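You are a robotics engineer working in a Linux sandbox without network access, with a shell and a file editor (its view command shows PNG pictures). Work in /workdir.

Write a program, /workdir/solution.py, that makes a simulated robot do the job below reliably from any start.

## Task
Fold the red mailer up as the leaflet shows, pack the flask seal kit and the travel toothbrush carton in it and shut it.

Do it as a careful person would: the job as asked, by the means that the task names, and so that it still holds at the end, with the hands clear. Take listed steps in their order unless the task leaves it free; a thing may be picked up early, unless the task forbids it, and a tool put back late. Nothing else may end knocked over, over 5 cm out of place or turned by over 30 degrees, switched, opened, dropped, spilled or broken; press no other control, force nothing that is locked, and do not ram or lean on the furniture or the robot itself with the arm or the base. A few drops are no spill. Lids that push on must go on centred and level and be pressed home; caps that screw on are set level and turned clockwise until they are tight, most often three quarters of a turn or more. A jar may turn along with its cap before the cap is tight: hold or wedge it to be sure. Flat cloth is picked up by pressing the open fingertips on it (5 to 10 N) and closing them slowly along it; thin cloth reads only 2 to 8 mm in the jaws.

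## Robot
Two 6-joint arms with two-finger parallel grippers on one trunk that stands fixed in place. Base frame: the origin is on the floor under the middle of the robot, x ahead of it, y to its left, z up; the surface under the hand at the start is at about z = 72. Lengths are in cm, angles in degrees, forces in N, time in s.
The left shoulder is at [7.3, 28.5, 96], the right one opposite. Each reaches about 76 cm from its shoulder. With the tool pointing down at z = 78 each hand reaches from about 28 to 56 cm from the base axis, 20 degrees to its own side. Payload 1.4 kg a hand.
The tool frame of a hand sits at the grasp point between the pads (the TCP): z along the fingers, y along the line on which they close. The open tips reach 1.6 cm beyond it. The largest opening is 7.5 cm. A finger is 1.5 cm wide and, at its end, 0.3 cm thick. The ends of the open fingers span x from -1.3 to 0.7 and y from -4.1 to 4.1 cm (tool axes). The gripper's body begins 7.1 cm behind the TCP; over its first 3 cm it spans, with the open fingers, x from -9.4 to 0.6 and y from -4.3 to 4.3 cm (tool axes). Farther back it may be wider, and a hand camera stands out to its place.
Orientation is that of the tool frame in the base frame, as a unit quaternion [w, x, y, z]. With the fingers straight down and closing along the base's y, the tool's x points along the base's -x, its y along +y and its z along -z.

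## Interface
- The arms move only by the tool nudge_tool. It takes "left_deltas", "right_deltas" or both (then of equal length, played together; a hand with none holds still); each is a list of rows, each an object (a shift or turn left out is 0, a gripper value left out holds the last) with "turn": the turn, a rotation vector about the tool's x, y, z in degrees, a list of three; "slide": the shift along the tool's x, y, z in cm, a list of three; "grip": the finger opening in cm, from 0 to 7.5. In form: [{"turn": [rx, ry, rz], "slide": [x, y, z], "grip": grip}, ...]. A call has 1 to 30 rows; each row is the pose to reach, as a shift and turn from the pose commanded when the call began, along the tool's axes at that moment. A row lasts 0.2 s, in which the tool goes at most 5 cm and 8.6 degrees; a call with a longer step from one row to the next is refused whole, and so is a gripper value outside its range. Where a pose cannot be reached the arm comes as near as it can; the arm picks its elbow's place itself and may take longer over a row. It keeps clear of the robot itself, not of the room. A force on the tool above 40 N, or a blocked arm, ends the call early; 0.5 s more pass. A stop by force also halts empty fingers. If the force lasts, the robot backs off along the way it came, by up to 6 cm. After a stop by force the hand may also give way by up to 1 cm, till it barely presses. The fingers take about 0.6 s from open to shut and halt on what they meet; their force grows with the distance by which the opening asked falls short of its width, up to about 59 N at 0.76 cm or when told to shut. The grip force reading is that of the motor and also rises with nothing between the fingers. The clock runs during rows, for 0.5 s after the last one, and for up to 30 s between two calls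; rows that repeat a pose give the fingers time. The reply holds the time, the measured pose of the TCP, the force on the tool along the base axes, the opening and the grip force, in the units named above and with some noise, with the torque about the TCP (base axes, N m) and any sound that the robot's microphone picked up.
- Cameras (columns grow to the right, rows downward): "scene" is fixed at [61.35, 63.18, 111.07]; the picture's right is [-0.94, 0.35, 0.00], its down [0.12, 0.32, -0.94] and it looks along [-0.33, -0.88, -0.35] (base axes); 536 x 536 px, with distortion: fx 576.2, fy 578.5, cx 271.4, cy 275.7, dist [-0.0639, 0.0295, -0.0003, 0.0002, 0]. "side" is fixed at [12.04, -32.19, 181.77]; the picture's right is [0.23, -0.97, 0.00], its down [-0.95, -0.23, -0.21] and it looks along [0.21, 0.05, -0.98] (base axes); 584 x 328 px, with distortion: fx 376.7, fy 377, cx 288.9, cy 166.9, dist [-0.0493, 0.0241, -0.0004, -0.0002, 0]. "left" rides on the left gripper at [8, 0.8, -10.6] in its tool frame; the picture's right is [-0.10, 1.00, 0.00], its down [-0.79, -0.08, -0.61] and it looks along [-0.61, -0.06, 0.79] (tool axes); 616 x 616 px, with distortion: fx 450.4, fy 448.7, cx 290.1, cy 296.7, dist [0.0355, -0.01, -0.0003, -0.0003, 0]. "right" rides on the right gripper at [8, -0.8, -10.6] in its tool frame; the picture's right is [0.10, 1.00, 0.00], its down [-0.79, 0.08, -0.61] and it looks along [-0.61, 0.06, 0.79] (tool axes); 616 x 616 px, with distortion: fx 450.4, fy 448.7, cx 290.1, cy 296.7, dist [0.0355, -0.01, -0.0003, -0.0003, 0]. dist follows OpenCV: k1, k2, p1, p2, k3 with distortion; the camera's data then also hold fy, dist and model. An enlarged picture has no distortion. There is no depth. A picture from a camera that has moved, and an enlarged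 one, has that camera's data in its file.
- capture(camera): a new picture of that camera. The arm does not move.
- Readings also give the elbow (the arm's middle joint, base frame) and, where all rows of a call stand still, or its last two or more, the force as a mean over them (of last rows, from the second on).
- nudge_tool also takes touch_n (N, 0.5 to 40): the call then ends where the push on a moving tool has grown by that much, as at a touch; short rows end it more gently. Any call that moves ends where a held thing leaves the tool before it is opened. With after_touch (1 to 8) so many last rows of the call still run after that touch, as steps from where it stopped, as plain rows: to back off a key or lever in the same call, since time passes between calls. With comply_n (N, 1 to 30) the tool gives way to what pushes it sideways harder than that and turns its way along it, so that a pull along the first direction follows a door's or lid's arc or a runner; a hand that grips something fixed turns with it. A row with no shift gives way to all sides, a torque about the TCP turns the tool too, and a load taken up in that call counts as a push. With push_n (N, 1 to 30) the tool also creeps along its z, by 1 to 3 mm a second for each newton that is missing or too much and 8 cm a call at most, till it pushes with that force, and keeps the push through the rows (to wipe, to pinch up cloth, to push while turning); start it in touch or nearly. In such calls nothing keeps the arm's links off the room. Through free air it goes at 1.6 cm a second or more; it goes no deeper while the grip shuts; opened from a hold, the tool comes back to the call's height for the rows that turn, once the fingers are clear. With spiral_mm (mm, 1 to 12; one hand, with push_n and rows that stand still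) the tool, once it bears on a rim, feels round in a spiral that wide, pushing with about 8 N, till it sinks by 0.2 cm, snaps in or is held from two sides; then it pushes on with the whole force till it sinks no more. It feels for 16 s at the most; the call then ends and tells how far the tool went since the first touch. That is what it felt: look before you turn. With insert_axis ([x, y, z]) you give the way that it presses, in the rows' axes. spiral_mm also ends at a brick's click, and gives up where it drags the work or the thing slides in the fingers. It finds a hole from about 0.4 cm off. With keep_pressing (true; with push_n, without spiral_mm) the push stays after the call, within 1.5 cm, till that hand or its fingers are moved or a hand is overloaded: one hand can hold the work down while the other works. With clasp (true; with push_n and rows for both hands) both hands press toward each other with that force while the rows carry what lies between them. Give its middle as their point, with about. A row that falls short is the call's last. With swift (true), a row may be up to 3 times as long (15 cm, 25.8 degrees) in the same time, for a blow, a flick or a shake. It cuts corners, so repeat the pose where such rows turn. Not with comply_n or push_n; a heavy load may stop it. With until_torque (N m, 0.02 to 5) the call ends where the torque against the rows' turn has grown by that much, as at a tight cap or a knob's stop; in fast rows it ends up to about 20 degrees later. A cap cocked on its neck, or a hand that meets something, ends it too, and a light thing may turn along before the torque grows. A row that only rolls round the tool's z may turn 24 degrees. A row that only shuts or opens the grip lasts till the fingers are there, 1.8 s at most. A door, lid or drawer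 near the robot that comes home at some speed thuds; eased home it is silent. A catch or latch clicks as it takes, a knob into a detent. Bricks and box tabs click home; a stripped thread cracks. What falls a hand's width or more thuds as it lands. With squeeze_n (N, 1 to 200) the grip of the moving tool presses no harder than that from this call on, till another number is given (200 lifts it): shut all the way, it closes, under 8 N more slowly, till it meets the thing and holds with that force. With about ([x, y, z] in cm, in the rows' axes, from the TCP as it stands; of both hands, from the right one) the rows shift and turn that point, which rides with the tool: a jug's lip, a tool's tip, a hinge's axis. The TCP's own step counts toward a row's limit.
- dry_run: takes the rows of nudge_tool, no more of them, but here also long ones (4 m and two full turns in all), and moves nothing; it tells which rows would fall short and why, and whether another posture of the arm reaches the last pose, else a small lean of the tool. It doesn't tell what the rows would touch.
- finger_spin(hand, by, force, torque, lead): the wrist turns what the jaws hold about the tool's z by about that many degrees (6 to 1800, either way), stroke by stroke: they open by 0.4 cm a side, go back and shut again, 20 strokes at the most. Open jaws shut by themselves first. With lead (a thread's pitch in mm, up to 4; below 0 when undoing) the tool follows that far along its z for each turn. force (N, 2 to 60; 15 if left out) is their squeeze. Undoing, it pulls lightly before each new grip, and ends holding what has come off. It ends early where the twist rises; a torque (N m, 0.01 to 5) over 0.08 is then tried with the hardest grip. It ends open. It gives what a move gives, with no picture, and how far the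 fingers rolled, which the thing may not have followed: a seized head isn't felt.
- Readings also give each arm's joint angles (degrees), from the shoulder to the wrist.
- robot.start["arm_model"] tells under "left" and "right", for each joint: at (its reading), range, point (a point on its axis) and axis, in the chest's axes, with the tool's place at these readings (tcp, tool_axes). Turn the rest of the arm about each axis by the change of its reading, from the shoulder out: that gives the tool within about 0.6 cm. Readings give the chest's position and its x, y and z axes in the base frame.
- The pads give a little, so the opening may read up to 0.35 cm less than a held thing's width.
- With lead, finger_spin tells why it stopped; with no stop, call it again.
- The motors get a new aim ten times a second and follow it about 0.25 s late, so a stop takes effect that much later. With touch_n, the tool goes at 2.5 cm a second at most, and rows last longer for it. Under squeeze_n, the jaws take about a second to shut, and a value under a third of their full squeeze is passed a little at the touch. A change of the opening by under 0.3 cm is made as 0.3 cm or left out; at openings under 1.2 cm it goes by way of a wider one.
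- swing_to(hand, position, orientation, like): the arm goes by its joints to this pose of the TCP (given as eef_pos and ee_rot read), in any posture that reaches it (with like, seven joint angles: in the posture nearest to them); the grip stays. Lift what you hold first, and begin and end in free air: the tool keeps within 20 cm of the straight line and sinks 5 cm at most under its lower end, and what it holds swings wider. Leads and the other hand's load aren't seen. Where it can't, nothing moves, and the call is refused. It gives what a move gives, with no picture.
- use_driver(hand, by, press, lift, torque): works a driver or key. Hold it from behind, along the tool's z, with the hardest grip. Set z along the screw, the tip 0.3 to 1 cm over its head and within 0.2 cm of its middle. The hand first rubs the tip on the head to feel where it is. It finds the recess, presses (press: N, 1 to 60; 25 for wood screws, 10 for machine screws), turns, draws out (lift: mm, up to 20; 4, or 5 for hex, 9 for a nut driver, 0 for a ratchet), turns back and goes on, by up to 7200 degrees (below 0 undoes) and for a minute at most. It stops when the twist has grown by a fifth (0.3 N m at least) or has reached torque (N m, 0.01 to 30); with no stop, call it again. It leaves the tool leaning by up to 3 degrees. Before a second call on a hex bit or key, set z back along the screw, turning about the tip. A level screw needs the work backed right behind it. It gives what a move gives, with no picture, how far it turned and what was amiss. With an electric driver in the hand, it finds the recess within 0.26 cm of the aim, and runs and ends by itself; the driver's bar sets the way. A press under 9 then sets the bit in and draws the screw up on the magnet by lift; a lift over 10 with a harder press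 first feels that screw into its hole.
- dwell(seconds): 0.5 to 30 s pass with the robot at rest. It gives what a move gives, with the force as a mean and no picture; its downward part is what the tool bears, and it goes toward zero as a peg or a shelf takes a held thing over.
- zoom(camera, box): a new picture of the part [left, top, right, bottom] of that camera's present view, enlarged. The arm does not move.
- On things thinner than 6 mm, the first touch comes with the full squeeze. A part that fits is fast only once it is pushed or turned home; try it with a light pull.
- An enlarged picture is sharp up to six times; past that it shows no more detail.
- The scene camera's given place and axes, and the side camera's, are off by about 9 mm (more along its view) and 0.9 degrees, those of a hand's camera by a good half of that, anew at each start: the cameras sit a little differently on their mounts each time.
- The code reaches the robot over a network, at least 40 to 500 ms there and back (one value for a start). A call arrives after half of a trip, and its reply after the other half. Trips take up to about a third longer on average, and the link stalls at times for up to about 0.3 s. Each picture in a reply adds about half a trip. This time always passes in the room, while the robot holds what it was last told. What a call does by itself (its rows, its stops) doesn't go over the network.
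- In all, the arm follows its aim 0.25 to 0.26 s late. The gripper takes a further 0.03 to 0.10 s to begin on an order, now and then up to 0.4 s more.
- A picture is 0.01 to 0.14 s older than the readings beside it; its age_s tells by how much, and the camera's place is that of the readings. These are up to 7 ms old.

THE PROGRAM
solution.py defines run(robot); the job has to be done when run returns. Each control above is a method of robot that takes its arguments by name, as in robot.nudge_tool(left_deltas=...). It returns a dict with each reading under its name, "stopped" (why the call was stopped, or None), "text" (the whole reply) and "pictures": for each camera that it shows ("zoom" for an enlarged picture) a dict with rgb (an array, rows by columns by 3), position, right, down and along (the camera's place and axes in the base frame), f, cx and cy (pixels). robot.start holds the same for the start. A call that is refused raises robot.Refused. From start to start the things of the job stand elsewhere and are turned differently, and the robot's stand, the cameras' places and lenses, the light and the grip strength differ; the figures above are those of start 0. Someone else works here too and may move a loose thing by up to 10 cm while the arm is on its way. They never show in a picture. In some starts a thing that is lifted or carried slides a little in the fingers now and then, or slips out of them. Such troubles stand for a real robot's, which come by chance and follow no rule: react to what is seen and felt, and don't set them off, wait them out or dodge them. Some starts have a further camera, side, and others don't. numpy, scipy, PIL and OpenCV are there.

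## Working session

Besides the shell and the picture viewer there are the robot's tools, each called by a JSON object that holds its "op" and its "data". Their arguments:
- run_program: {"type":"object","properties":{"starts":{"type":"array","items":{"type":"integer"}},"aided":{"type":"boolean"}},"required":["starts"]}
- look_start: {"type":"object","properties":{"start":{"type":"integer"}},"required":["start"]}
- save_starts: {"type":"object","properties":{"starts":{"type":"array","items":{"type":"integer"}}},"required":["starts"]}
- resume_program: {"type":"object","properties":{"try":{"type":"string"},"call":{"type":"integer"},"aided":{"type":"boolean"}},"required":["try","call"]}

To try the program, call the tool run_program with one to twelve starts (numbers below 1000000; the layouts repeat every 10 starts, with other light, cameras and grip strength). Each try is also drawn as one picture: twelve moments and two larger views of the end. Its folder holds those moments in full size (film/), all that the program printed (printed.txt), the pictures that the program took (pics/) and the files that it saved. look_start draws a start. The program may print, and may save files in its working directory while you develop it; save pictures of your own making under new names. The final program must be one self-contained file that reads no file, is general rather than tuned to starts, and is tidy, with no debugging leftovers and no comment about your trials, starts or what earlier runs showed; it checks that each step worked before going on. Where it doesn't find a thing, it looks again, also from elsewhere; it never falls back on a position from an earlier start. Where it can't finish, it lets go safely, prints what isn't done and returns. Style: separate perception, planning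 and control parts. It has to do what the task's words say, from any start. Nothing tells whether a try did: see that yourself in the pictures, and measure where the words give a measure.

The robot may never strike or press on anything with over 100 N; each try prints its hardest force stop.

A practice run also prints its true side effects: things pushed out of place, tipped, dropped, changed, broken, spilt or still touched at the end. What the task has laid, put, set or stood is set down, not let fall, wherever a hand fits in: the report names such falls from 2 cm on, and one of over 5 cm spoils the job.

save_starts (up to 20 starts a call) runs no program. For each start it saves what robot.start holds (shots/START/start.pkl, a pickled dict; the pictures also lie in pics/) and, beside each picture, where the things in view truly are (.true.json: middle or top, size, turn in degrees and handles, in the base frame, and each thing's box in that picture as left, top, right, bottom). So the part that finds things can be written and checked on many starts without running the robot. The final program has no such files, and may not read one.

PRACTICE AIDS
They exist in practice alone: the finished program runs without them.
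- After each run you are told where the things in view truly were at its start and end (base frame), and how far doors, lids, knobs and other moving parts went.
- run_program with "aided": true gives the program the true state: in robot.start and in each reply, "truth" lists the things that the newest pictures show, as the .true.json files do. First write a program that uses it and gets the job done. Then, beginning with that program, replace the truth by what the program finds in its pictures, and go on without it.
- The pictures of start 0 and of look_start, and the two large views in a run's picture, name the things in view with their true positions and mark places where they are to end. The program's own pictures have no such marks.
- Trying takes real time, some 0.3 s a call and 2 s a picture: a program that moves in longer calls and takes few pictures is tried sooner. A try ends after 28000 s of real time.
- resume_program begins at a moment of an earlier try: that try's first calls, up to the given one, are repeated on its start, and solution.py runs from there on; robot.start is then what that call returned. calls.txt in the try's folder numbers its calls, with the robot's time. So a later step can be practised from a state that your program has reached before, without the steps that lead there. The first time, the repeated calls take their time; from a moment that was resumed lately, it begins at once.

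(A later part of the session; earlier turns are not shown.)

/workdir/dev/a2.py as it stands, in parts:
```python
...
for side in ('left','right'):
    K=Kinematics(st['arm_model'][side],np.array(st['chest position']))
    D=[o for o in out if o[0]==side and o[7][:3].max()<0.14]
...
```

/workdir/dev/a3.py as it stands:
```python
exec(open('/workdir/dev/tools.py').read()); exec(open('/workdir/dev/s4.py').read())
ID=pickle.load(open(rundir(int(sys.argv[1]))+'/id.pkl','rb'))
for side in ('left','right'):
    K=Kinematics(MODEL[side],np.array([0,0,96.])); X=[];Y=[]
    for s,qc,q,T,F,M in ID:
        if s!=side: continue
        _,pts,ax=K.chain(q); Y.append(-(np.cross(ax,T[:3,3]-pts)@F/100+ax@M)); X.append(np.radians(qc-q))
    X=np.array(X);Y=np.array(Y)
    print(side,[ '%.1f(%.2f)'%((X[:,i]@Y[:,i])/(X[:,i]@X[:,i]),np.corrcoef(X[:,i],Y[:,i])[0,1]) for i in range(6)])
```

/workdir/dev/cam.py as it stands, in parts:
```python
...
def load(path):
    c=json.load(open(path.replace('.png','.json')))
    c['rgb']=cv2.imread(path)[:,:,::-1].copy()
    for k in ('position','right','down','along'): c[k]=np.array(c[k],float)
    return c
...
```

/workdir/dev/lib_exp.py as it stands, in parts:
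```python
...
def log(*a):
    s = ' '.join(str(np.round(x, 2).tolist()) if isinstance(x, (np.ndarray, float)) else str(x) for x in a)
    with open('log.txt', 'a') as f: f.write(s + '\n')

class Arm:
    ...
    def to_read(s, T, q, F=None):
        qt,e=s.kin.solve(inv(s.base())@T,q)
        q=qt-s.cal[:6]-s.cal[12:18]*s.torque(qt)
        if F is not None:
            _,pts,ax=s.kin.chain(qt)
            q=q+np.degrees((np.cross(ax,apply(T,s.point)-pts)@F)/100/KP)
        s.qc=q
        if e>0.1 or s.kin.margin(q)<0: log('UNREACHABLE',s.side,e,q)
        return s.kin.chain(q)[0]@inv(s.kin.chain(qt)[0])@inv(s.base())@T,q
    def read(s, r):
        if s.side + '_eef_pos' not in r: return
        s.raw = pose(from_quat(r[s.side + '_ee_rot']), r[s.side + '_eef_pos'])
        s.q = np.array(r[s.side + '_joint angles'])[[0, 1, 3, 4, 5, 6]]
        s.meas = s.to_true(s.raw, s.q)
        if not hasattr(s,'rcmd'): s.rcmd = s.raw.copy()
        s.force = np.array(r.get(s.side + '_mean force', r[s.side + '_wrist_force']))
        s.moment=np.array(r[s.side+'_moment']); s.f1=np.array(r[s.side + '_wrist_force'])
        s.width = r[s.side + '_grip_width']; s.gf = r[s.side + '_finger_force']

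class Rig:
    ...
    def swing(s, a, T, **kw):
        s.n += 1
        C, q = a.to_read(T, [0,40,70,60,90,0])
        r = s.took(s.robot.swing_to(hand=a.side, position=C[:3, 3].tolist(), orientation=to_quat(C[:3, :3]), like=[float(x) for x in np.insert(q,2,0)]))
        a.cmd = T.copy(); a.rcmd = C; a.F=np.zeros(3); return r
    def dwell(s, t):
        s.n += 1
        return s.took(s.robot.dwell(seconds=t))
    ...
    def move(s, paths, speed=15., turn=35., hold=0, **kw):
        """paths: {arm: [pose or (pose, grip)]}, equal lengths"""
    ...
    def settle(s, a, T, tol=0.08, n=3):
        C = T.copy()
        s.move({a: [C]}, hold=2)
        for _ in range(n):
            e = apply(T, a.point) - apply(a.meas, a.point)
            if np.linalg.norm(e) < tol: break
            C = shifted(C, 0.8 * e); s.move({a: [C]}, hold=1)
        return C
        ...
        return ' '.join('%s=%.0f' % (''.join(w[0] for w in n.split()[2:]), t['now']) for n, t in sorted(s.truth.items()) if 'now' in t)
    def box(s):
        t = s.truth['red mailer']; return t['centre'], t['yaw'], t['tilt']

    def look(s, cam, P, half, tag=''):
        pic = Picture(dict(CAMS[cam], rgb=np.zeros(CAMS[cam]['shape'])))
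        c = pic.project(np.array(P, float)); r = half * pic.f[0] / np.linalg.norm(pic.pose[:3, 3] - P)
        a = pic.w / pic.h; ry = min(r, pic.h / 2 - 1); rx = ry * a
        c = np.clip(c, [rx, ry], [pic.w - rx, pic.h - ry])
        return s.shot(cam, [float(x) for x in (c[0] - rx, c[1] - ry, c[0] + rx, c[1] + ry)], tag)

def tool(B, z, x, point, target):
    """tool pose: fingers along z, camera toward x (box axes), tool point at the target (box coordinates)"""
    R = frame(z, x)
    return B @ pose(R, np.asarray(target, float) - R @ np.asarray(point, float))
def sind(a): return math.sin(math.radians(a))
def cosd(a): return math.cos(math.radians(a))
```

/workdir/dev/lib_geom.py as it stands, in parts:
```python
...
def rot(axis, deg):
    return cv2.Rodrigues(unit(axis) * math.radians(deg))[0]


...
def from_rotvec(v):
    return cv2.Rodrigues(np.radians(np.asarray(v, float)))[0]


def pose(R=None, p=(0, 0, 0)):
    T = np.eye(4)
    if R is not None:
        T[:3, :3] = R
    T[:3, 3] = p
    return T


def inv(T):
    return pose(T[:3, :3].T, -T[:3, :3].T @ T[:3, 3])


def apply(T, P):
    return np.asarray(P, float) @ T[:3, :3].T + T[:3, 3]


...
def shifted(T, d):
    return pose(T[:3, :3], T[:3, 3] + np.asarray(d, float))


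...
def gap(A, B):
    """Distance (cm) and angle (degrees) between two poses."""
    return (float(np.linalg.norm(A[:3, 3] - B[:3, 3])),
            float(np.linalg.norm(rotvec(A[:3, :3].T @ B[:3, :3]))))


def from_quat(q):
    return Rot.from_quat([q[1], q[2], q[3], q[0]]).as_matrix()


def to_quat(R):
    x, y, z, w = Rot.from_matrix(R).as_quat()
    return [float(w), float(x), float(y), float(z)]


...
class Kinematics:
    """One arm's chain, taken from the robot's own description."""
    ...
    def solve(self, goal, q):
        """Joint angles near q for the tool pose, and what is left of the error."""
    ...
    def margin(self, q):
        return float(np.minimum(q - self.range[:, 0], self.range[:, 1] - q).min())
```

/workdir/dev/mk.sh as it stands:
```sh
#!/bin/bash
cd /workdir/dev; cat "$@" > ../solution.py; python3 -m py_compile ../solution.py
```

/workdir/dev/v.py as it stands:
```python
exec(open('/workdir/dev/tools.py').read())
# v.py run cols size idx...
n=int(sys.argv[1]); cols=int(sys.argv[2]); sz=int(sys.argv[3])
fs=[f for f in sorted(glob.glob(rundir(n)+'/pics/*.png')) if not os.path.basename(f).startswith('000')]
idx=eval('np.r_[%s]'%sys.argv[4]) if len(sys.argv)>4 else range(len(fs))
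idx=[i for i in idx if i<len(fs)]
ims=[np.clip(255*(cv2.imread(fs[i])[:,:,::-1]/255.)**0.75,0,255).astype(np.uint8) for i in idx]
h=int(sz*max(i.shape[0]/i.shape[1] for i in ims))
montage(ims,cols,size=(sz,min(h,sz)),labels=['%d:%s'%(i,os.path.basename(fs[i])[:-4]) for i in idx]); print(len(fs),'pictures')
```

```bash
cd /workdir; cat runs/009_start4/log.txt | cut -c1-160; python3 dev/a3.py 9;  python3 dev/v.py 9 5 320
```

```text
UNREACHABLE right 0.94 [38.28, 28.84, 126.72, -16.32, 75.96, -115.75]
UNREACHABLE right 0.92 [38.34, 34.63, 127.24, -22.63, 76.0, -115.75]
UNREACHABLE right 0.9 [38.4, 40.83, 126.92, -28.49, 76.04, -115.75]
UNREACHABLE right 0.89 [38.43, 43.93, 126.46, -31.13, 76.06, -115.75]
UNREACHABLE right 0.89 [38.43, 44.66, 126.86, -29.56, 76.08, -115.45]
UNREACHABLE right 0.89 [38.43, 45.4, 127.25, -27.99, 76.11, -115.16]
UNREACHABLE right 0.89 [38.43, 46.13, 127.64, -26.42, 76.13, -114.86]
UNREACHABLE right 0.89 [38.43, 46.87, 128.03, -24.84, 76.15, -114.57]
UNREACHABLE right 0.89 [38.43, 47.6, 128.42, -23.27, 76.18, -114.27]
UNREACHABLE right 0.89 [38.43, 47.6, 128.42, -23.27, 76.18, -114.27]
UNREACHABLE right 0.89 [38.43, 47.6, 128.42, -23.27, 76.18, -114.27]
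UNREACHABLE right 0.89 [38.43, 47.6, 128.42, -23.27, 76.18, -114.27]
hold [38.8, 44.0, 127.0, -31.0, 75.8, -116.4] [6.27, -0.65, 0.05] [3.56, -2.8, 12.7]
above [17.8, 33.7, 120.4, 19.4, 90.7, 94.3] [-6.78, -11.81, 1.08] [-0.17, -1.28, 2.19] 0.0 ([45.6, 6.1, 72.1], -102.0, 0)
down [-7.19, -12.21, 0.0] [-0.77, -0.92, 7.86] 0.0 ([45.6, 6.1, 72.1], -102.0, 0)
in 2 [-7.19, -11.15, 0.02] [-0.09, -3.4, 1.57] 0.0 ([45.7, 6.1, 72.1], -103.0, 0)
in 4 [-7.21, -10.9, 0.04] [-0.77, -4.35, -0.27] 0.1 ([45.8, 6.1, 72.1], -104.0, 0)
in 6 [-7.09, -7.9, 0.79] [0.27, -0.84, -0.81] 0.0 ([46.5, 5.7, 72.1], -108.0, 0)
up 0 [-6.93, -7.5, 1.24] [0.08, 1.52, -1.67] 0.0 ([46.5, 5.7, 72.1], -108.0, 0)
up 4 [-6.98, -7.55, 1.8] [0.97, 4.12, -1.91] 0.0 ([46.5, 5.7, 72.1], -108.0, 0)
up 8 [-6.98, -7.55, 2.33] [0.22, 3.81, -1.84] 0.0 ([46.5, 5.7, 72.1], -108.0, 0)
up 12 [-7.11, -8.43, 2.4] [-0.3, 3.42, -2.04] 0.0 ([46.5, 5.7, 72.1], -108.0, 0)
up 20 [-7.14, -9.28, 2.81] [-0.56, 2.88, -2.07] 0.0 ([46.5, 5.7, 72.1], -108.0, 0)
up 30 [-7.15, -9.9, 3.48] [-0.55, 2.5, -2.28] 0.0 ([46.5, 5.7, 72.1], -108.0, 0)
up 45 [-7.11, -9.56, 4.42] [-0.28, 2.06, -1.25] 0.0 ([46.5, 5.7, 72.1], -108.0, 0)
left ['27.2(0.34)', '44.0(0.45)', '75.3(0.79)', '12.6(0.57)', '2.5(0.19)', '14.1(0.77)']
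right ['-7.1(-0.09)', '73.3(0.98)', '71.4(0.70)', '10.2(0.93)', '5.3(0.22)', '3.1(0.87)']
10 pictures
```

View /tmp/a.png

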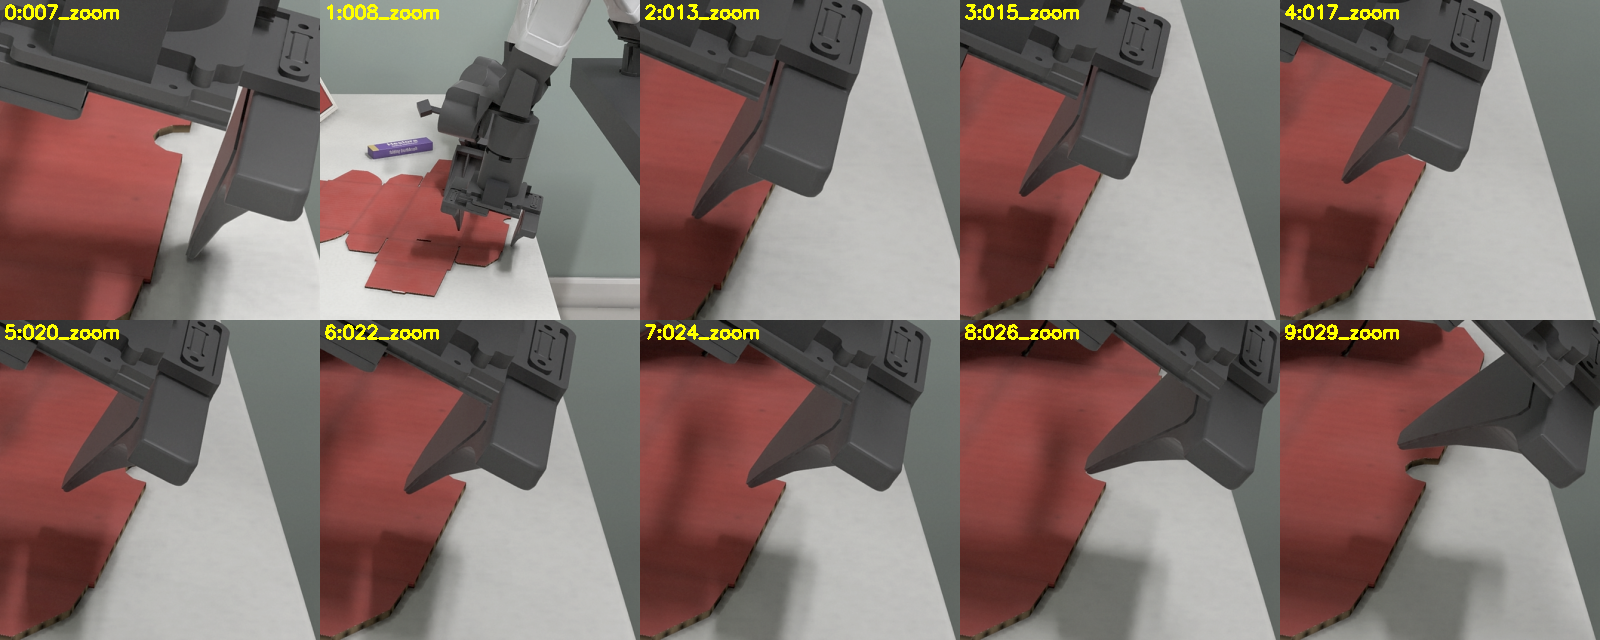

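```bash
cd /workdir; cat > dev/e2.py <<'E'
def run(robot):
    g=Rig(robot); L,R=g.L,g.R
    B=pose(rot([0,0,1],-102.4),[45.6,6.1,72])
    bf=lambda *f: B[:3,:3]@np.array(f,float)
    def P(th,gr,w=0.28,v=-4.4):
        # inner finger's tip at v; hand leaning to +v by th
        return tool(B,[0,-sind(th),-cosd(th)],[1,0,0],[0,-gr/2,1.6],[-4,v,w])
    st=lambda *a: log(*a,apply(inv(B)@L.meas,[0,-L.width/2,1.6]),apply(inv(B)@L.meas,[0,L.width/2,1.6]),L.force@B[:3,:3],L.width,L.gf,g.truth.get('red mailer front wall',{}).get('now'),g.box())
    g.swing(L,P(-2,7.5,5)); g.move({L:[(P(-2,7.5,2),7.5)]},hold=2); g.settle(L,P(-2,7.5,.6)); st('above',L.q)
    g.move({L:[(P(-2,7.5),None,bf(0,0,-6))]},hold=2); st('down')
    C=apply(B,[-4,-8,2])
    g.look('scene',C,6)
    g.move({L:[(P(-2,7.2,v=-4.5),7.2),(P(-2,6.9,v=-4.55),6.9),(P(-2,6.6,v=-4.85),6.6)]},hold=3); g.look('scene',C,6); st('shut')
    L.point=np.array([0,-3.3,1.6])
    for th in (3,8,15,25,35,45):
        g.move({L:[(P(th,6.6,v=-4.85),None,bf(0,0,-6))]},hold=2,turn=15)
        g.look('scene',C,6); st('tilt',th)
    g.move({L:[(L.cmd,7.5)]},hold=3); g.look('scene',C,6); st('open')
    g.dwell(5); g.look('scene',C,6); st('5s')
E
dev/mk.sh lib_geom.py lib_box.py s4.py lib_exp.py e2.py
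```

```text
(no output)
```

{"op": "run_program", "data": {"starts": [4], "aided": true}}

```text
start 4: the program ran to its end; ended at 26 s after 26 calls; force stops 0; side effects: spares mailer is still touched; picture: runs/010_start4/film.png
truly, at the start (base frame, cm): red mailer middle [45.6, 6.1, 72.1], turned -102.0 degrees; flask seal kit middle [56.2, 40.2, 72.9], turned -168.0 degrees; red mailer inside top [46.0, 6.0, 72.3], turned -102.0 degrees; travel toothbrush carton middle [52.6, -21.5, 72.9], turned -156.0 degrees; red mailer right inner wall middle [41.3, -13.3, 72.1], turned to -0.0 degrees (shut 90.0, open 0.0); red mailer right wall top middle [42.0, -10.0, 72.1], turned to -0.0 degrees (shut 90.0, open 0.0); red mailer left inner wall middle [49.9, 25.5, 72.1], turned to -0.0 degrees (shut 90.0, open 0.0)
truly, at the end (base frame, cm): red mailer middle [45.6, 6.1, 72.2], turned -102.0 degrees; flask seal kit middle [56.2, 40.2, 72.9], turned -168.0 degrees; red mailer inside top [46.0, 6.0, 72.3], turned -102.0 degrees; travel toothbrush carton middle [52.6, -21.5, 72.9], turned -156.0 degrees; red mailer front wall middle [37.5, 7.9, 72.2], turned to 0.0 degrees (shut 90.0, open 0.0); red mailer left front ear middle [40.2, 19.3, 72.2], turned to 0.0 degrees (shut 90.0, open 0.0); red mailer left outer wall middle [48.4, 18.8, 72.2], turned to 0.0 degrees (shut 90.0, open 0.0); red mailer left wall top middle [49.2, 22.2, 72.2], turned to -0.0 degrees (shut 90.0, open 0.0); red mailer right front ear middle [35.1, -3.6, 72.2], turned to 0.0 degrees (shut 90.0, open 0.0); red mailer back wall middle [53.8, 4.3, 72.2], turned to -0.0 degrees (shut 90.0, open 0.0); red mailer left back ear middle [56.1, 15.8, 72.2], turned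 to 0.0 degrees (shut 90.0, open 0.0); red mailer left inner wall middle [49.9, 25.5, 72.2], turned to -0.0 degrees (shut 90.0, open 0.0); red mailer right outer wall middle [42.8, -6.6, 72.2], turned to -0.0 degrees (shut 90.0, open 0.0); red mailer right wall top middle [42.1, -10.0, 72.2], turned to 0.0 degrees (shut 90.0, open 0.0); red mailer right back ear middle [51.1, -7.1, 72.2], turned to 0.0 degrees (shut 90.0, open 0.0); red mailer lid middle [61.7, 2.6, 72.1], turned to 0.0 degrees (shut 90.0, open 0.0)
truly, parts that move: red mailer right inner wall turns from 90 (shut) to 0 (open) degrees: -0 at the start, -0 to -0 on the way, -0 at the end; red mailer right wall top turns from 90 (shut) to 0 (open) degrees: -0 at the start, -0 to -0 on the way, 0 at the end; red mailer left inner wall turns from 90 (shut) to 0 (open) degrees: -0 at the start, -0 to -0 on the way, -0 at the end; red mailer front wall turns from 90 (shut) to 0 (open) degrees: 0 at the start, 0 to 0 on the way, 0 at the end; red mailer left front ear turns from 90 (shut) to 0 (open) degrees: -0 at the start, -0 to -0 on the way, 0 at the end; red mailer left outer wall turns from 90 (shut) to 0 (open) degrees: -0 at the start, -0 to -0 on the way, 0 at the end; red mailer left wall top turns from 90 (shut) to 0 (open) degrees: -0 at the start, -0 to -0 on the way, -0 at the end; red mailer right front ear turns from 90 (shut) to 0 (open) degrees: -0 at the start, -0 to -0 on the way, 0 at the end
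```

```bash
cd /workdir; cat runs/010_start4/log.txt | cut -c1-160; python3 dev/a3.py 10;  python3 dev/v.py 10 5 320
```

```text
above [21.8, 42.2, 106.5, 35.0, 90.3, 98.4] [-3.97, -4.43, 0.53] [-3.99, -11.92, 0.29] [0.56, -0.7, 0.7] 7.5 0.0 0.0 ([45.6, 6.1, 72.1], -102.0, 0)
down [-4.07, -4.58, 0.25] [-4.1, -12.07, 0.0] [-0.79, -1.61, 7.12] 7.49 0.1 0.0 ([45.6, 6.1, 72.1], -102.0, 0)
shut [-4.13, -4.81, 0.24] [-4.14, -11.39, -0.02] [0.1, -0.64, 3.84] 6.58 0.6 0.0 ([45.6, 6.1, 72.2], -102.0, 0)
tilt 3 [-4.16, -4.87, 0.24] [-4.17, -11.43, 0.56] [-0.44, -4.76, 6.59] 6.57 0.0 0.0 ([45.6, 6.1, 72.2], -102.0, 0)
tilt 8 [-4.17, -4.88, 0.26] [-4.17, -11.39, 1.14] [-0.41, -4.38, 6.15] 6.57 0.1 0.0 ([45.6, 6.1, 72.2], -102.0, 0)
tilt 15 [-4.17, -4.87, 0.32] [-4.16, -11.22, 2.01] [-0.63, -5.34, 6.79] 6.57 0.0 0.0 ([45.6, 6.1, 72.2], -102.0, 0)
tilt 25 [-4.11, -4.76, 0.39] [-4.11, -10.74, 3.13] [-1.19, -6.78, 6.99] 6.57 0.1 0.0 ([45.6, 6.1, 72.2], -102.0, 0)
UNREACHABLE left 0.61 [19.99, 75.58, 47.48, 90.3, 88.22, 95.91]
UNREACHABLE left 4.6 [19.88, 80.71, 37.37, 89.98, 88.1, 95.48]
UNREACHABLE left 12.44 [19.76, 88.08, 19.46, 89.66, 87.99, 95.02]
UNREACHABLE left 12.44 [19.76, 88.08, 19.46, 89.66, 87.99, 95.02]
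UNREACHABLE left 12.44 [19.76, 88.08, 19.46, 89.66, 87.99, 95.02]
>> left hand out of reach, approached as far as the arm can: row 3 (row 3: joint 4 at its end (1 is at the shoulder); short by 0.6 cm and 3.0 degrees)
tilt 35 [-4.1, -4.69, 0.45] [-4.11, -10.49, 3.53] [0.13, 1.26, 6.0] 6.57 0.0 0.0 ([45.6, 6.1, 72.2], -102.0, 0)
UNREACHABLE left 12.51 [19.64, 92.7, 10.97, 89.63, 87.8, 94.89]
UNREACHABLE left 8.49 [19.54, 93.58, 11.14, 89.63, 87.64, 94.46]
UNREACHABLE left 10.08 [19.43, 93.37, 11.31, 89.63, 87.43, 94.34]
UNREACHABLE left 11.32 [19.32, 93.26, 11.47, 89.62, 87.23, 94.24]
UNREACHABLE left 11.12 [19.31, 93.22, 11.64, 89.62, 87.22, 94.26]
UNREACHABLE left 10.89 [19.31, 93.18, 11.81, 89.62, 87.21, 94.28]
>> left hand out of reach, approached as far as the arm can: row 2 (row 2: joint 4 at its end (1 is at the shoulder); short by 0.5 cm and 5.0 degrees)
tilt 45 [-4.06, -4.7, 0.46] [-4.04, -10.49, 3.52] [0.59, 5.25, 7.3] 6.55 0.0 0.0 ([45.6, 6.1, 72.2], -102.0, 0)
UNREACHABLE left 9.6 [19.3, 93.06, 12.47, 89.63, 87.18, 94.39]
UNREACHABLE left 9.36 [19.3, 92.98, 12.63, 89.63, 87.17, 94.43]
UNREACHABLE left 9.35 [19.29, 92.84, 12.8, 89.63, 87.15, 94.47]
UNREACHABLE left 9.34 [19.29, 92.69, 12.97, 89.63, 87.13, 94.51]
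open [-4.08, -4.67, 0.42] [-4.1, -11.18, 3.98] [0.53, -1.01, 7.3] 7.42 0.0 0.0 ([45.6, 6.1, 72.2], -102.0, 0)
5s [-4.08, -4.67, 0.42] [-4.1, -11.18, 3.98] [0.07, 0.01, 7.51] 7.42 0.1 0.0 ([45.6, 6.1, 72.2], -102.0, 0)
left ['8.7(0.07)', '9.3(0.80)', '-2.2(-0.76)', '18.1(0.52)', '12.1(-0.22)', '-1.2(0.03)']
10 picturesTraceback (most recent call last):
  File "/workdir/dev/a3.py", line 9, in <module>
    print(side,[ '%.1f(%.2f)'%((X[:,i]@Y[:,i])/(X[:,i]@X[:,i]),np.corrcoef(X[:,i],Y[:,i])[0,1]) for i in range(6)])
                                ~^^^^^
IndexError: too many indices for array: array is 1-dimensional, but 2 were indexed
```

View /tmp/a.png

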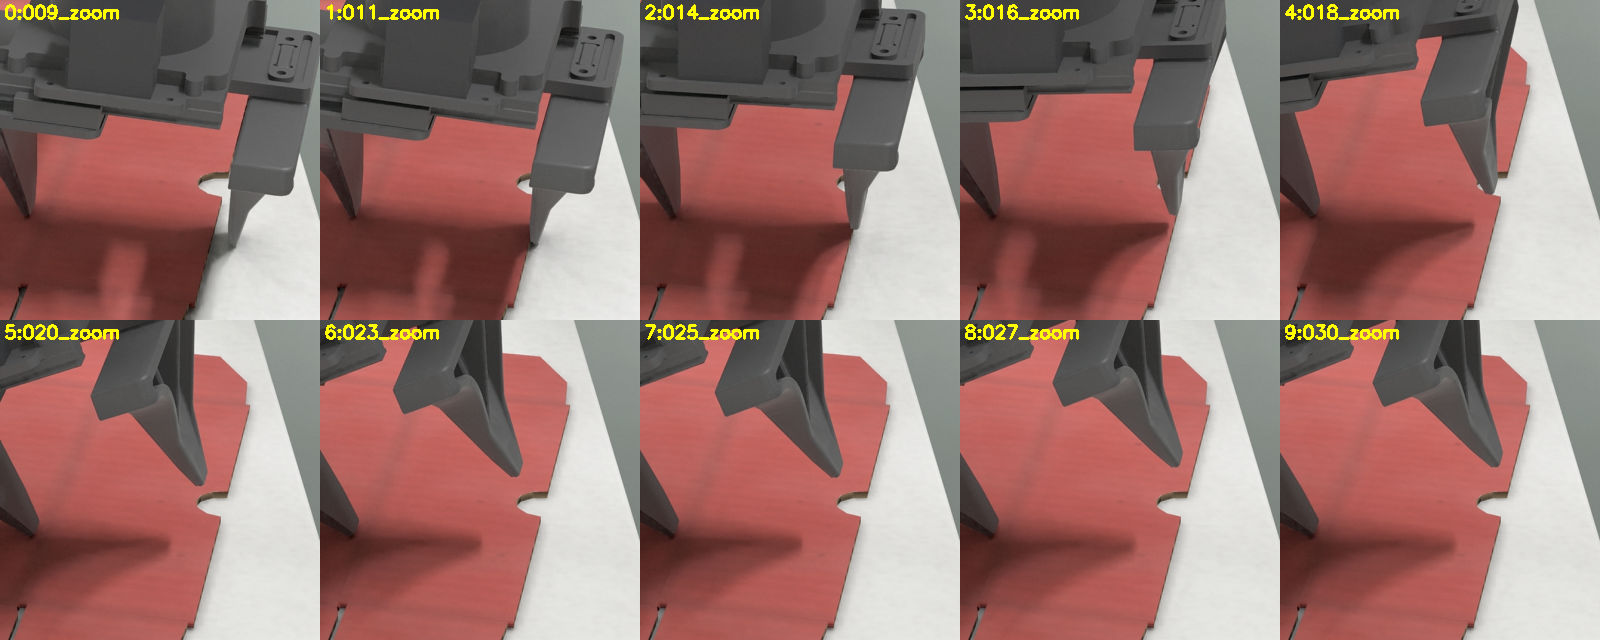

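```bash
cd /workdir; cat > dev/e2.py <<'E'
def run(robot):
    g=Rig(robot); L,R=g.L,g.R
    B=pose(rot([0,0,1],-102.4),[45.6,6.1,72])
    bf=lambda *f: B[:3,:3]@np.array(f,float)
    def P(th,gr,w=0.28,v=-4.3):
        return tool(B,[0,-sind(th),-cosd(th)],[1,0,0],[0,-gr/2,1.6],[-4,v,w])
    st=lambda *a: log(*a,apply(inv(B)@L.meas,[0,-L.width/2,1.6]),apply(inv(B)@L.meas,[0,L.width/2,1.6]),L.force@B[:3,:3],L.width,L.gf,g.truth.get('red mailer front wall',{}).get('now'),g.box())
    g.swing(L,P(-2,7.5,5)); g.move({L:[(P(-2,7.5,2),7.5)]},hold=2); g.settle(L,P(-2,7.5,.6)); st('above',L.q)
    g.move({L:[(P(-2,7.5),None,bf(0,0,-8))]},hold=2); st('down')
    C=apply(B,[-4,-8,2])
    for gr in (7.0,6.6,6.3,6.0,5.7):
        g.move({L:[(P(-2,gr,v=-11.4+gr),gr)]},hold=3); g.look('scene',C,5); st('shut',gr)
        if L.gf>3: break
    L.point=np.array([0,-L.width/2,1.6]); w=L.width
    for th in (1,4,8,15,25):
        g.move({L:[(P(th,w,v=-11.4+w),None,bf(0,0,-8))]},hold=2,turn=15)
        g.look('scene',C,5); st('tilt',th)
    g.move({L:[(L.cmd,7.5)]},hold=3); g.look('scene',C,6); st('open')
    g.dwell(5); g.look('scene',C,6); st('5s')
E
dev/mk.sh lib_geom.py lib_box.py s4.py lib_exp.py e2.py
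```

```text
(no output)
```

{"op": "run_program", "data": {"starts": [4], "aided": true}}

```text
start 4: the program ran to its end; ended at 30 s after 31 calls; force stops 0; side effects: spares mailer front is still touched; picture: runs/011_start4/film.png
truly, at the start (base frame, cm): red mailer middle [45.6, 6.1, 72.1], turned -102.0 degrees; flask seal kit middle [56.2, 40.2, 72.9], turned -168.0 degrees; red mailer inside top [46.0, 6.0, 72.3], turned -102.0 degrees; travel toothbrush carton middle [52.6, -21.5, 72.9], turned -156.0 degrees; red mailer right inner wall middle [41.3, -13.3, 72.1], turned to -0.0 degrees (shut 90.0, open 0.0); red mailer right wall top middle [42.0, -10.0, 72.1], turned to -0.0 degrees (shut 90.0, open 0.0); red mailer left inner wall middle [49.9, 25.5, 72.1], turned to -0.0 degrees (shut 90.0, open 0.0)
truly, at the end (base frame, cm): red mailer middle [45.9, 6.0, 72.2], turned -102.0 degrees; flask seal kit middle [56.2, 40.2, 72.9], turned -168.0 degrees; red mailer inside top [46.3, 5.9, 72.3], turned -102.0 degrees; travel toothbrush carton middle [52.6, -21.5, 72.9], turned -156.0 degrees; red mailer front wall middle [37.9, 7.8, 72.1], turned to 0.0 degrees (shut 90.0, open 0.0); red mailer left front ear middle [40.5, 19.3, 72.2], turned to 0.0 degrees (shut 90.0, open 0.0); red mailer left outer wall middle [48.7, 18.7, 72.2], turned to 0.0 degrees (shut 90.0, open 0.0); red mailer left wall top middle [49.5, 22.1, 72.2], turned to -0.0 degrees (shut 90.0, open 0.0); red mailer right front ear middle [35.4, -3.7, 72.2], turned to 0.0 degrees (shut 90.0, open 0.0); red mailer back wall middle [54.1, 4.2, 72.2], turned to -0.0 degrees (shut 90.0, open 0.0); red mailer left inner wall middle [50.2, 25.4,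 72.2], turned to -0.0 degrees (shut 90.0, open 0.0); red mailer left back ear middle [56.4, 15.7, 72.2], turned to 0.0 degrees (shut 90.0, open 0.0); red mailer right outer wall middle [43.1, -6.7, 72.2], turned to 0.2 degrees (shut 90.0, open 0.0); red mailer right wall top middle [42.4, -10.1, 72.2], turned to -0.0 degrees (shut 90.0, open 0.0); red mailer right back ear middle [51.4, -7.2, 72.2], turned to 0.0 degrees (shut 90.0, open 0.0); red mailer lid middle [62.0, 2.5, 72.2], turned to 0.0 degrees (shut 90.0, open 0.0)
truly, parts that move: red mailer right inner wall turns from 90 (shut) to 0 (open) degrees: -0 at the start, -0 to -0 on the way, -0 at the end; red mailer right wall top turns from 90 (shut) to 0 (open) degrees: -0 at the start, -0 to -0 on the way, -0 at the end; red mailer left inner wall turns from 90 (shut) to 0 (open) degrees: -0 at the start, -0 to -0 on the way, -0 at the end; red mailer front wall turns from 90 (shut) to 0 (open) degrees: 0 at the start, 0 to 2.3 on the way, 0 at the end; red mailer left front ear turns from 90 (shut) to 0 (open) degrees: -0 at the start, -0 to -0 on the way, 0 at the end; red mailer left outer wall turns from 90 (shut) to 0 (open) degrees: -0 at the start, -0 to -0 on the way, 0 at the end; red mailer left wall top turns from 90 (shut) to 0 (open) degrees: -0 at the start, -0 to -0 on the way, -0 at the end; red mailer right front ear turns from 90 (shut) to 0 (open) degrees: -0 at the start, -0 to -0 on the way, 0 at the end
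```

```bash
cd /workdir; cat runs/011_start4/log.txt | cut -c1-160;  python3 dev/v.py 11 6 260
```

```text
above [21.8, 42.2, 106.5, 34.8, 90.4, 98.4] [-3.99, -4.29, 0.58] [-3.99, -11.79, 0.31] [-1.5, -1.56, 0.6] 7.5 0.1 0.0 ([45.6, 6.1, 72.1], -102.0, 0)
down [-4.15, -4.53, 0.22] [-4.17, -11.99, -0.0] [-0.5, -2.57, 9.22] 7.47 0.0 0.0 ([45.6, 6.1, 72.1], -102.0, 0)
shut 7.0 [-4.17, -4.62, 0.24] [-4.18, -11.59, 0.01] [-0.75, -3.02, 8.07] 6.97 0.1 0.0 ([45.6, 6.1, 72.1], -102.0, 0)
shut 6.6 [-4.18, -4.75, 0.24] [-4.17, -11.35, 0.01] [0.12, 1.52, 7.42] 6.6 2.8 0.0 ([45.6, 6.1, 72.2], -102.0, 0)
shut 6.3 [-4.17, -4.94, 0.24] [-4.16, -11.26, 0.02] [-0.18, 0.86, 8.45] 6.32 0.9 0.0 ([45.7, 6.1, 72.2], -102.0, 0)
shut 6.0 [-4.13, -5.15, 0.22] [-4.14, -11.18, -0.03] [-0.14, 1.94, 5.97] 6.04 1.9 0.0 ([45.8, 6.1, 72.2], -102.0, 0)
shut 5.7 [-4.11, -5.4, 0.21] [-4.12, -11.08, -0.04] [-0.07, 2.78, 6.44] 5.69 3.3 0.0 ([45.9, 6.0, 72.2], -102.0, 0)
tilt 1 [-4.24, -5.48, 0.26] [-4.22, -11.17, 0.27] [-0.44, -4.88, 8.39] 5.69 3.3 2.3 ([45.9, 6.0, 72.2], -102.0, 0)
tilt 4 [-4.25, -5.47, 0.25] [-4.23, -11.12, 0.55] [-0.38, -3.51, 7.31] 5.66 0.1 0.0 ([45.9, 6.0, 72.2], -102.0, 0)
tilt 8 [-4.06, -5.43, 0.31] [-4.07, -11.03, 1.0] [-0.37, -2.67, 7.55] 5.64 0.0 0.0 ([45.9, 6.0, 72.2], -102.0, 0)
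tilt 15 [-4.21, -5.43, 0.33] [-4.19, -10.91, 1.68] [-1.14, -4.6, 7.49] 5.64 0.1 0.0 ([45.9, 6.0, 72.2], -102.0, 0)
tilt 25 [-4.21, -5.33, 0.38] [-4.17, -10.48, 2.64] [-0.3, -5.12, 8.76] 5.63 0.0 0.0 ([45.9, 6.0, 72.2], -102.0, 0)
open [-4.19, -5.21, 0.34] [-4.22, -11.96, 3.52] [-0.15, -0.71, 9.61] 7.46 0.1 0.0 ([45.9, 6.0, 72.2], -102.0, 0)
5s [-4.18, -5.22, 0.34] [-4.22, -11.97, 3.52] [-0.14, -1.34, 9.36] 7.46 0.1 0.0 ([45.9, 6.0, 72.2], -102.0, 0)
12 pictures
```

View /tmp/a.png

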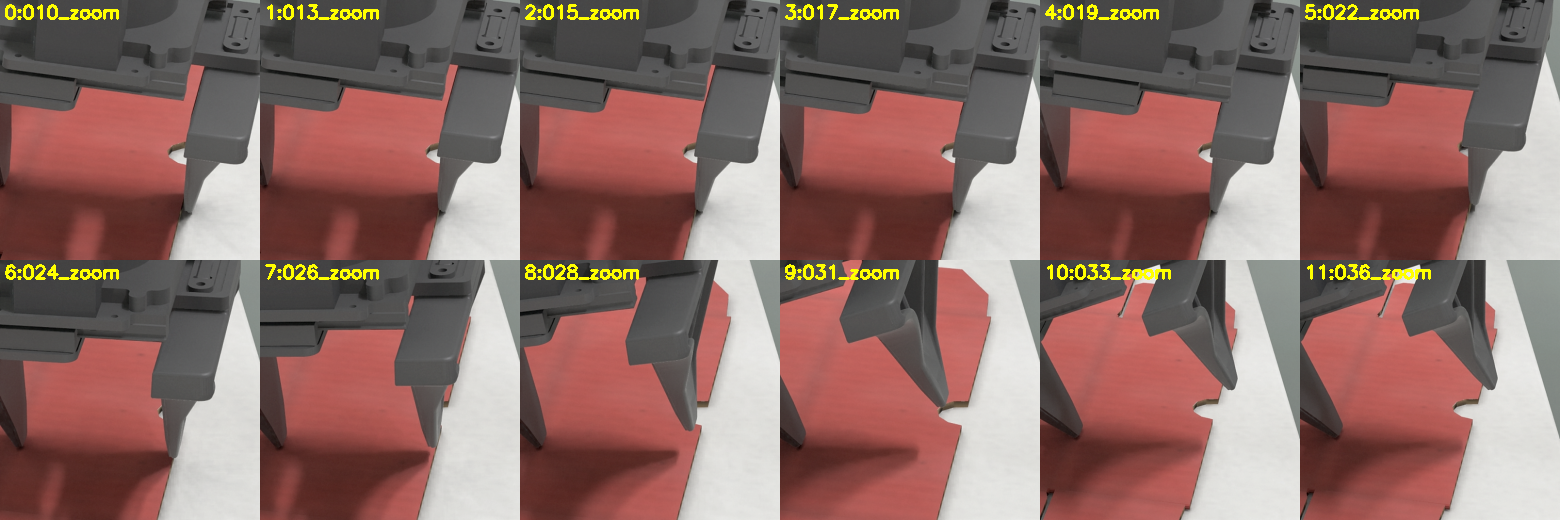

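```bash
cd /workdir; python3 - <<'E'
s=open('/workdir/dev/lib_exp.py').read()
s=s.replace('''    def box(s):''','''    def ang(s, n): return s.truth.get('red mailer '+n,{}).get('now')
    def B(s):
        s.look('side', s.truth['red mailer']['centre'], 28)
        c,y,t=s.box(); ax=[(t['axis'],n) for n,t in s.truth.items() if n.endswith('outer wall')]
        return pose(rot([0,0,1],y),[c[0],c[1],72])
    def box(s):''')
s=s.replace("        if e>0.1 or s.kin.margin(q)<0: log('UNREACHABLE',s.side,e,q)","        if e>0.1 or s.kin.margin(q)<0: raise RuntimeError('UNREACHABLE %s %.2f %s'%(s.side,e,np.round(q)))")
open('/workdir/dev/lib_exp.py','w').write(s)
E
cat > dev/e2.py <<'E'
def run(robot):
    g=Rig(robot); L,R=g.L,g.R
    B=pose(rot([0,0,1],-102.4),[45.6,6.1,72])
    bf=lambda *f: B[:3,:3]@np.array(f,float)
    D=lambda v,w: tool(B,[0,.3,-1],[0,-1,0],[0,0,1.6],[0,v,w])
    g.swing(L,D(0,5)); g.move({L:[(D(0,2),7.5),D(0,.4),(D(0,.4),None,bf(0,0,-6))]},hold=2)
    for v in (-1,-2,-5,-9):
        g.move({L:[(D(v,.4),None,bf(0,-2,-6))]},hold=2,speed=5); g.B()
        log('drag',v,apply(inv(B)@L.meas,[0,0,1.6]),L.force@B[:3,:3],apply(inv(B),g.box()[0]),g.box())
    g.move({L:[(D(v,.4),None,bf(0,0,0)),D(v,8)]})
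    g.swing(L,shifted(L.cmd,[0,15,3]))
    B=g.B()
    hold=lambda w: tool(B,[-.8,.1,-1],[-1,0,0],[0,0,1.6],[5,3,w])
    g.swing(R,hold(8)); g.move({R:[(hold(2),2),hold(.55),(hold(.5),2,bf(0,0,-8))]},hold=3)
    tip=L.point=np.array([0,3.75,1.6])
    def lift(v,w,th): return tool(B,[0,sind(th),-cosd(th)],[1,0,0],tip,[-5,v,w])
    def arc(a,r=5.3): return lift(-5.15-r*cosd(a),r*sind(a),40)
    C=apply(B,[-4,-8,2])
    st=lambda *a: (g.look('scene',C,9),log(*a,apply(inv(B)@L.meas,tip),L.force@B[:3,:3],g.ang('front wall'),g.box()))
    g.swing(L,lift(-14,5,40)); g.move({L:[lift(-14,-1,40),lift(-11.5,-1.2,40),arc(-12)]},hold=2); st('under')
    for top in (15,40,70,95,120):
        g.move({L:[arc(a) for a in np.linspace(0,top,top//10+2)]},hold=2,speed=8); st('at',top)
        g.move({L:[arc(a) for a in np.linspace(top,-10,top//10+2)]},hold=2,speed=8); st('back')
    g.dwell(20); st('20s')
E
dev/mk.sh lib_geom.py lib_box.py s4.py lib_exp.py e2.py
```

```text
(no output)
```

{"op": "run_program", "data": {"starts": [4], "aided": true}}

```text
start 4: the program crashed; ended at 13 s after 13 calls; force stops 0; side effects: none; picture: runs/012_start4/film.png
truly, at the start (base frame, cm): red mailer middle [45.6, 6.1, 72.1], turned -102.0 degrees; flask seal kit middle [56.2, 40.2, 72.9], turned -168.0 degrees; red mailer inside top [46.0, 6.0, 72.3], turned -102.0 degrees; travel toothbrush carton middle [52.6, -21.5, 72.9], turned -156.0 degrees; red mailer right inner wall middle [41.3, -13.3, 72.1], turned to -0.0 degrees (shut 90.0, open 0.0); red mailer right wall top middle [42.0, -10.0, 72.1], turned to -0.0 degrees (shut 90.0, open 0.0); red mailer left inner wall middle [49.9, 25.5, 72.1], turned to -0.0 degrees (shut 90.0, open 0.0)
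truly, at the end (base frame, cm): red mailer middle [41.0, 7.5, 72.2], turned -101.0 degrees; flask seal kit middle [56.2, 40.2, 72.9], turned -168.0 degrees; red mailer inside top [41.4, 7.4, 72.3], turned -101.0 degrees; travel toothbrush carton middle [52.6, -21.5, 72.9], turned -156.0 degrees; red mailer left front ear middle [35.2, 20.6, 72.2], turned to 0.0 degrees (shut 90.0, open 0.0); red mailer left outer wall middle [43.5, 20.3, 72.2], turned to 0.0 degrees (shut 90.0, open 0.0); red mailer left wall top middle [44.1, 23.7, 72.2], turned to 0.0 degrees (shut 90.0, open 0.0); red mailer left inner wall middle [44.8, 27.0, 72.2], turned to 0.0 degrees (shut 90.0, open 0.0); red mailer front wall middle [32.9, 9.1, 72.2], turned to 0.0 degrees (shut 90.0, open 0.0); red mailer left back ear middle [51.2, 17.5, 72.2], turned to 0.0 degrees (shut 90.0, open 0.0); red mailer back wall middle [49.2, 5.9, 72.2], turned to -0.0 degrees (shut 90.0, open 0.0); red mailer left lid wing middle [59.2, 15.2, 72.2], turned to 0.0 degrees (shut 90.0, open 0.0); red mailer right front ear middle [30.8, -2.5, 72.2], turned to 0.0 degrees (shut 90.0, open 0.0); red mailer lid middle [57.2, 4.4, 72.1], turned to 0.0 degrees (shut 90.0, open 0.0); red mailer right outer wall middle [38.5, -5.3, 72.2], turned to 0.0 degrees (shut 90.0, open 0.0); red mailer right back ear middle [46.8, -5.6, 72.2], turned to 0.0 degrees (shut 90.0, open 0.0)
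truly, parts that move: red mailer right inner wall turns from 90 (shut) to 0 (open) degrees: -0 at the start, -0 to -0 on the way, 0 at the end; red mailer right wall top turns from 90 (shut) to 0 (open) degrees: -0 at the start, -0 to -0 on the way, 0 at the end; red mailer left inner wall turns from 90 (shut) to 0 (open) degrees: -0 at the start, -0 to -0 on the way, 0 at the end; red mailer front wall turns from 90 (shut) to 0 (open) degrees: 0 at the start, 0 to 0 on the way, 0 at the end; red mailer back wall turns from 90 (shut) to 0 (open) degrees: -0 at the start, -0 to -0 on the way, -0 at the end; red mailer right outer wall turns from 90 (shut) to 0 (open) degrees: -0 at the start, -0 to -0 on the way, 0 at the end; red mailer right front ear turns from 90 (shut) to 0 (open) degrees: -0 at the start, -0 to -0 on the way, 0 at the end; red mailer left outer wall turns from 90 (shut) to 0 (open) degrees: -0 at the start, -0 to -0 on the way, 0 at the end
Traceback (most recent call last):
  File "solution.py", line 384, in run
    g.swing(R,hold(8)); g.move({R:[(hold(2),2),hold(.55),(hold(.5),2,bf(0,0,-8))]},hold=3)
    ~~~~~~~^^^^^^^^^^^
  File "solution.py", line 287, in swing
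    C, q = a.to_read(T, [0,40,70,60,90,0])
           ~~~~~~~~~^^^^^^^^^^^^^^^^^^^^^^
  File "solution.py", line 257, in to_read
    if e>0.1 or s.kin.margin(q)<0: raise RuntimeError('UNREACHABLE %s %.2f %s'%(s.side,e,np.round(q)))
                                   ^^^^^^^^^^^^^^^^^^^^^^^^^^^^^^^^^^^^^^^^^^^^^^^^^^^^^^^^^^^^^^^^^^^
RuntimeError: UNREACHABLE right 6.00 [ 29.  35. 120.  -8.  65. 120.]
```

```bash
cd /workdir; cat runs/012_start4/log.txt | cut -c1-160;  python3 dev/v.py 12 6 260 5:17
```

```text
drag -1 [0.22, -0.64, 0.46] [1.18, 5.44, 4.82] [-0.08, -0.12, 0.1] ([45.5, 6.2, 72.1], -102.0, 0)
drag -2 [0.17, -1.16, 0.49] [1.66, 7.1, 4.21] [-0.19, -0.55, 0.1] ([45.1, 6.4, 72.1], -102.0, 0)
drag -5 [-0.1, -3.91, 0.42] [0.69, 5.3, 3.85] [-0.39, -2.44, 0.1] ([43.3, 7.0, 72.1], -101.0, 0)
drag -9 [-0.16, -7.94, 0.46] [-0.03, 4.62, 4.31] [-0.4, -4.7, 0.1] ([41.1, 7.5, 72.1], -101.0, 0)Traceback (most recent call last):
  File "/workdir/dev/v.py", line 8, in <module>
    h=int(sz*max(i.shape[0]/i.shape[1] for i in ims))
             ~~~^^^^^^^^^^^^^^^^^^^^^^^^^^^^^^^^^^^^
ValueError: max() iterable argument is empty
```

View /tmp/a.png

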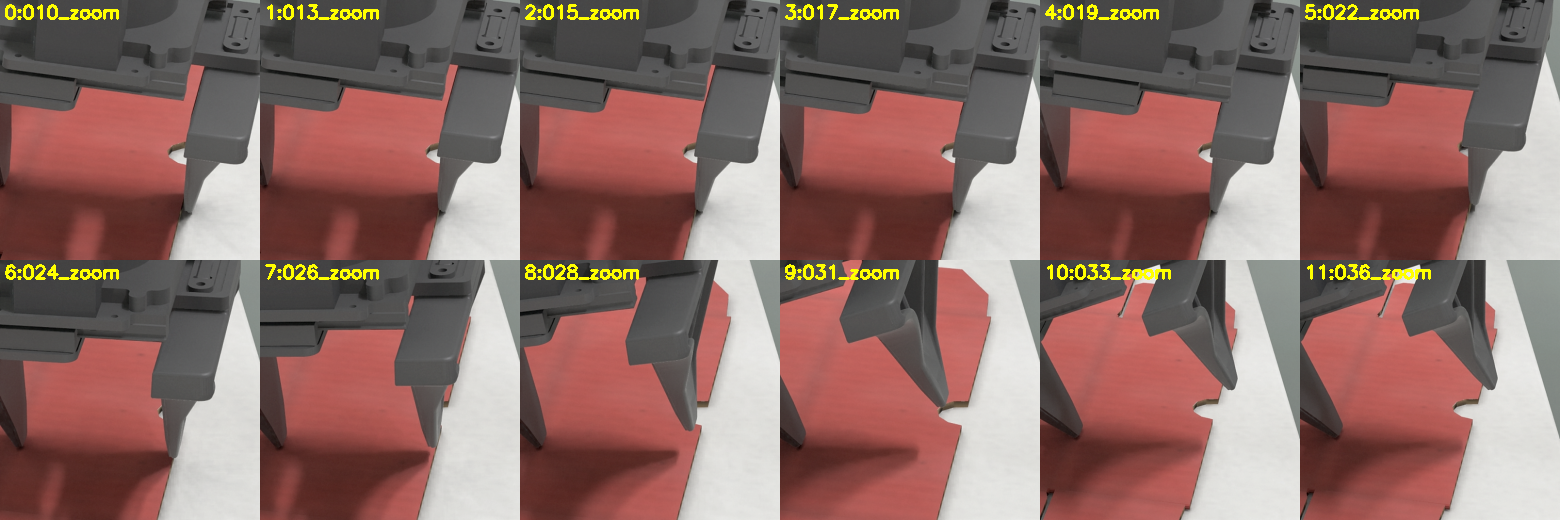

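```bash
cd /workdir; cat > dev/mock.py <<'E'
# kinematic dry run of an experiment script: python3 mock.py start
import sys,os,pickle,json,glob,numpy as np
ns={}; exec(open('/workdir/solution.py').read(),ns); globals().update(ns)
class Mock:
    class Refused(Exception): pass
    def __init__(s,n):
        s.start=pickle.load(open(f'/workdir/shots/{n}/start.pkl','rb')); T={}
        for f in glob.glob(f'/workdir/shots/{n}/pics/*.true.json'):
            for t in json.load(open(f))['things']: T[t['name']]=t
        if len(sys.argv)>2:
            x,y,a=map(float,sys.argv[2:5]); s.later=dict(T['red mailer'],centre=[x,y,72.1],yaw=a)
        s.start['truth']=list(T.values()); s.r=dict(s.start); s.K={k:Kinematics(v,np.array([0,0,96.])) for k,v in s.start['arm_model'].items()}
        s.T={k:pose(from_quat(s.r[k+'_ee_rot']),s.r[k+'_eef_pos']) for k in s.K}; s.calls=0
    def put(s,k,T,q=None):
        q,e=s.K[k].solve(T,np.array(s.r[k+'_joint angles'] if q is None else q)[[0,1,3,4,5,6]])
        if e>.2: print('mock: short',k,e,q)
        s.T[k]=T; s.r[k+'_eef_pos']=T[:3,3].tolist(); s.r[k+'_ee_rot']=to_quat(T[:3,:3]); s.r[k+'_joint angles']=np.insert(q,2,0).tolist()
    def out(s):
        s.calls+=1
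        if hasattr(s,'later'): s.r['truth']=[s.later]
        return dict(s.r,text='',stopped=None)
    def swing_to(s,hand,position,orientation,like=None): s.put(hand,pose(from_quat(orientation),position),like); return s.out()
    def nudge_tool(s,left_deltas=None,right_deltas=None,**kw):
        for k,rows in (('left',left_deltas),('right',right_deltas)):
            T0=s.T[k]; prev=T0
            for r in rows or []:
                T=T0@pose(from_rotvec(r['turn']),r['slide']); d,a=gap(prev,T); prev=T
                if d>5 or a>8.6: print('mock: row too long',d,a)
                s.put(k,T)
                if 'grip' in r: s.r[k+'_grip_width']=r['grip']
        return s.out()
    def dwell(s,seconds): return s.out()
    def capture(s,camera): return dict(s.out(),pictures={camera:s.start['pictures'][camera]})
    def zoom(s,camera,box): return dict(s.out(),pictures={'zoom':s.start['pictures'][camera]})
os.makedirs('/tmp/mock',exist_ok=True); os.chdir('/tmp/mock'); open('log.txt','w')
m=Mock(int(sys.argv[1])); run(m); print('ok',m.calls,'calls')
E
python3 - <<'E'
s=open('/workdir/dev/e2.py').read()
s=s.replace("for v in (-1,-2,-5,-9):","for v in (-4,-8):").replace("D(0,5)","D(3,5)").replace("(D(0,2),7.5),D(0,.4),(D(0,.4),","(D(3,2),7.5),D(3,.4),(D(3,.4),")
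s=s.replace("bf(0,-2,-6)","bf(0,-3,-6)").replace("D=lambda v,w: tool(B,[0,.3,-1]","D=lambda v,w: tool(B,[0,.3,-1]").replace("(-4,-8)","(-4,-8,-11)")
s=s.replace("[-.8,.1,-1],[-1,0,0]","[-.8,.1,-1],[1,0,0]")
open('/workdir/dev/e2.py','w').write(s)
E
dev/mk.sh lib_geom.py lib_box.py s4.py lib_exp.py e2.py; python3 dev/mock.py 4 37.5 8 -101 2>&1 | tail -3
```

```text
ok 38 calls
```

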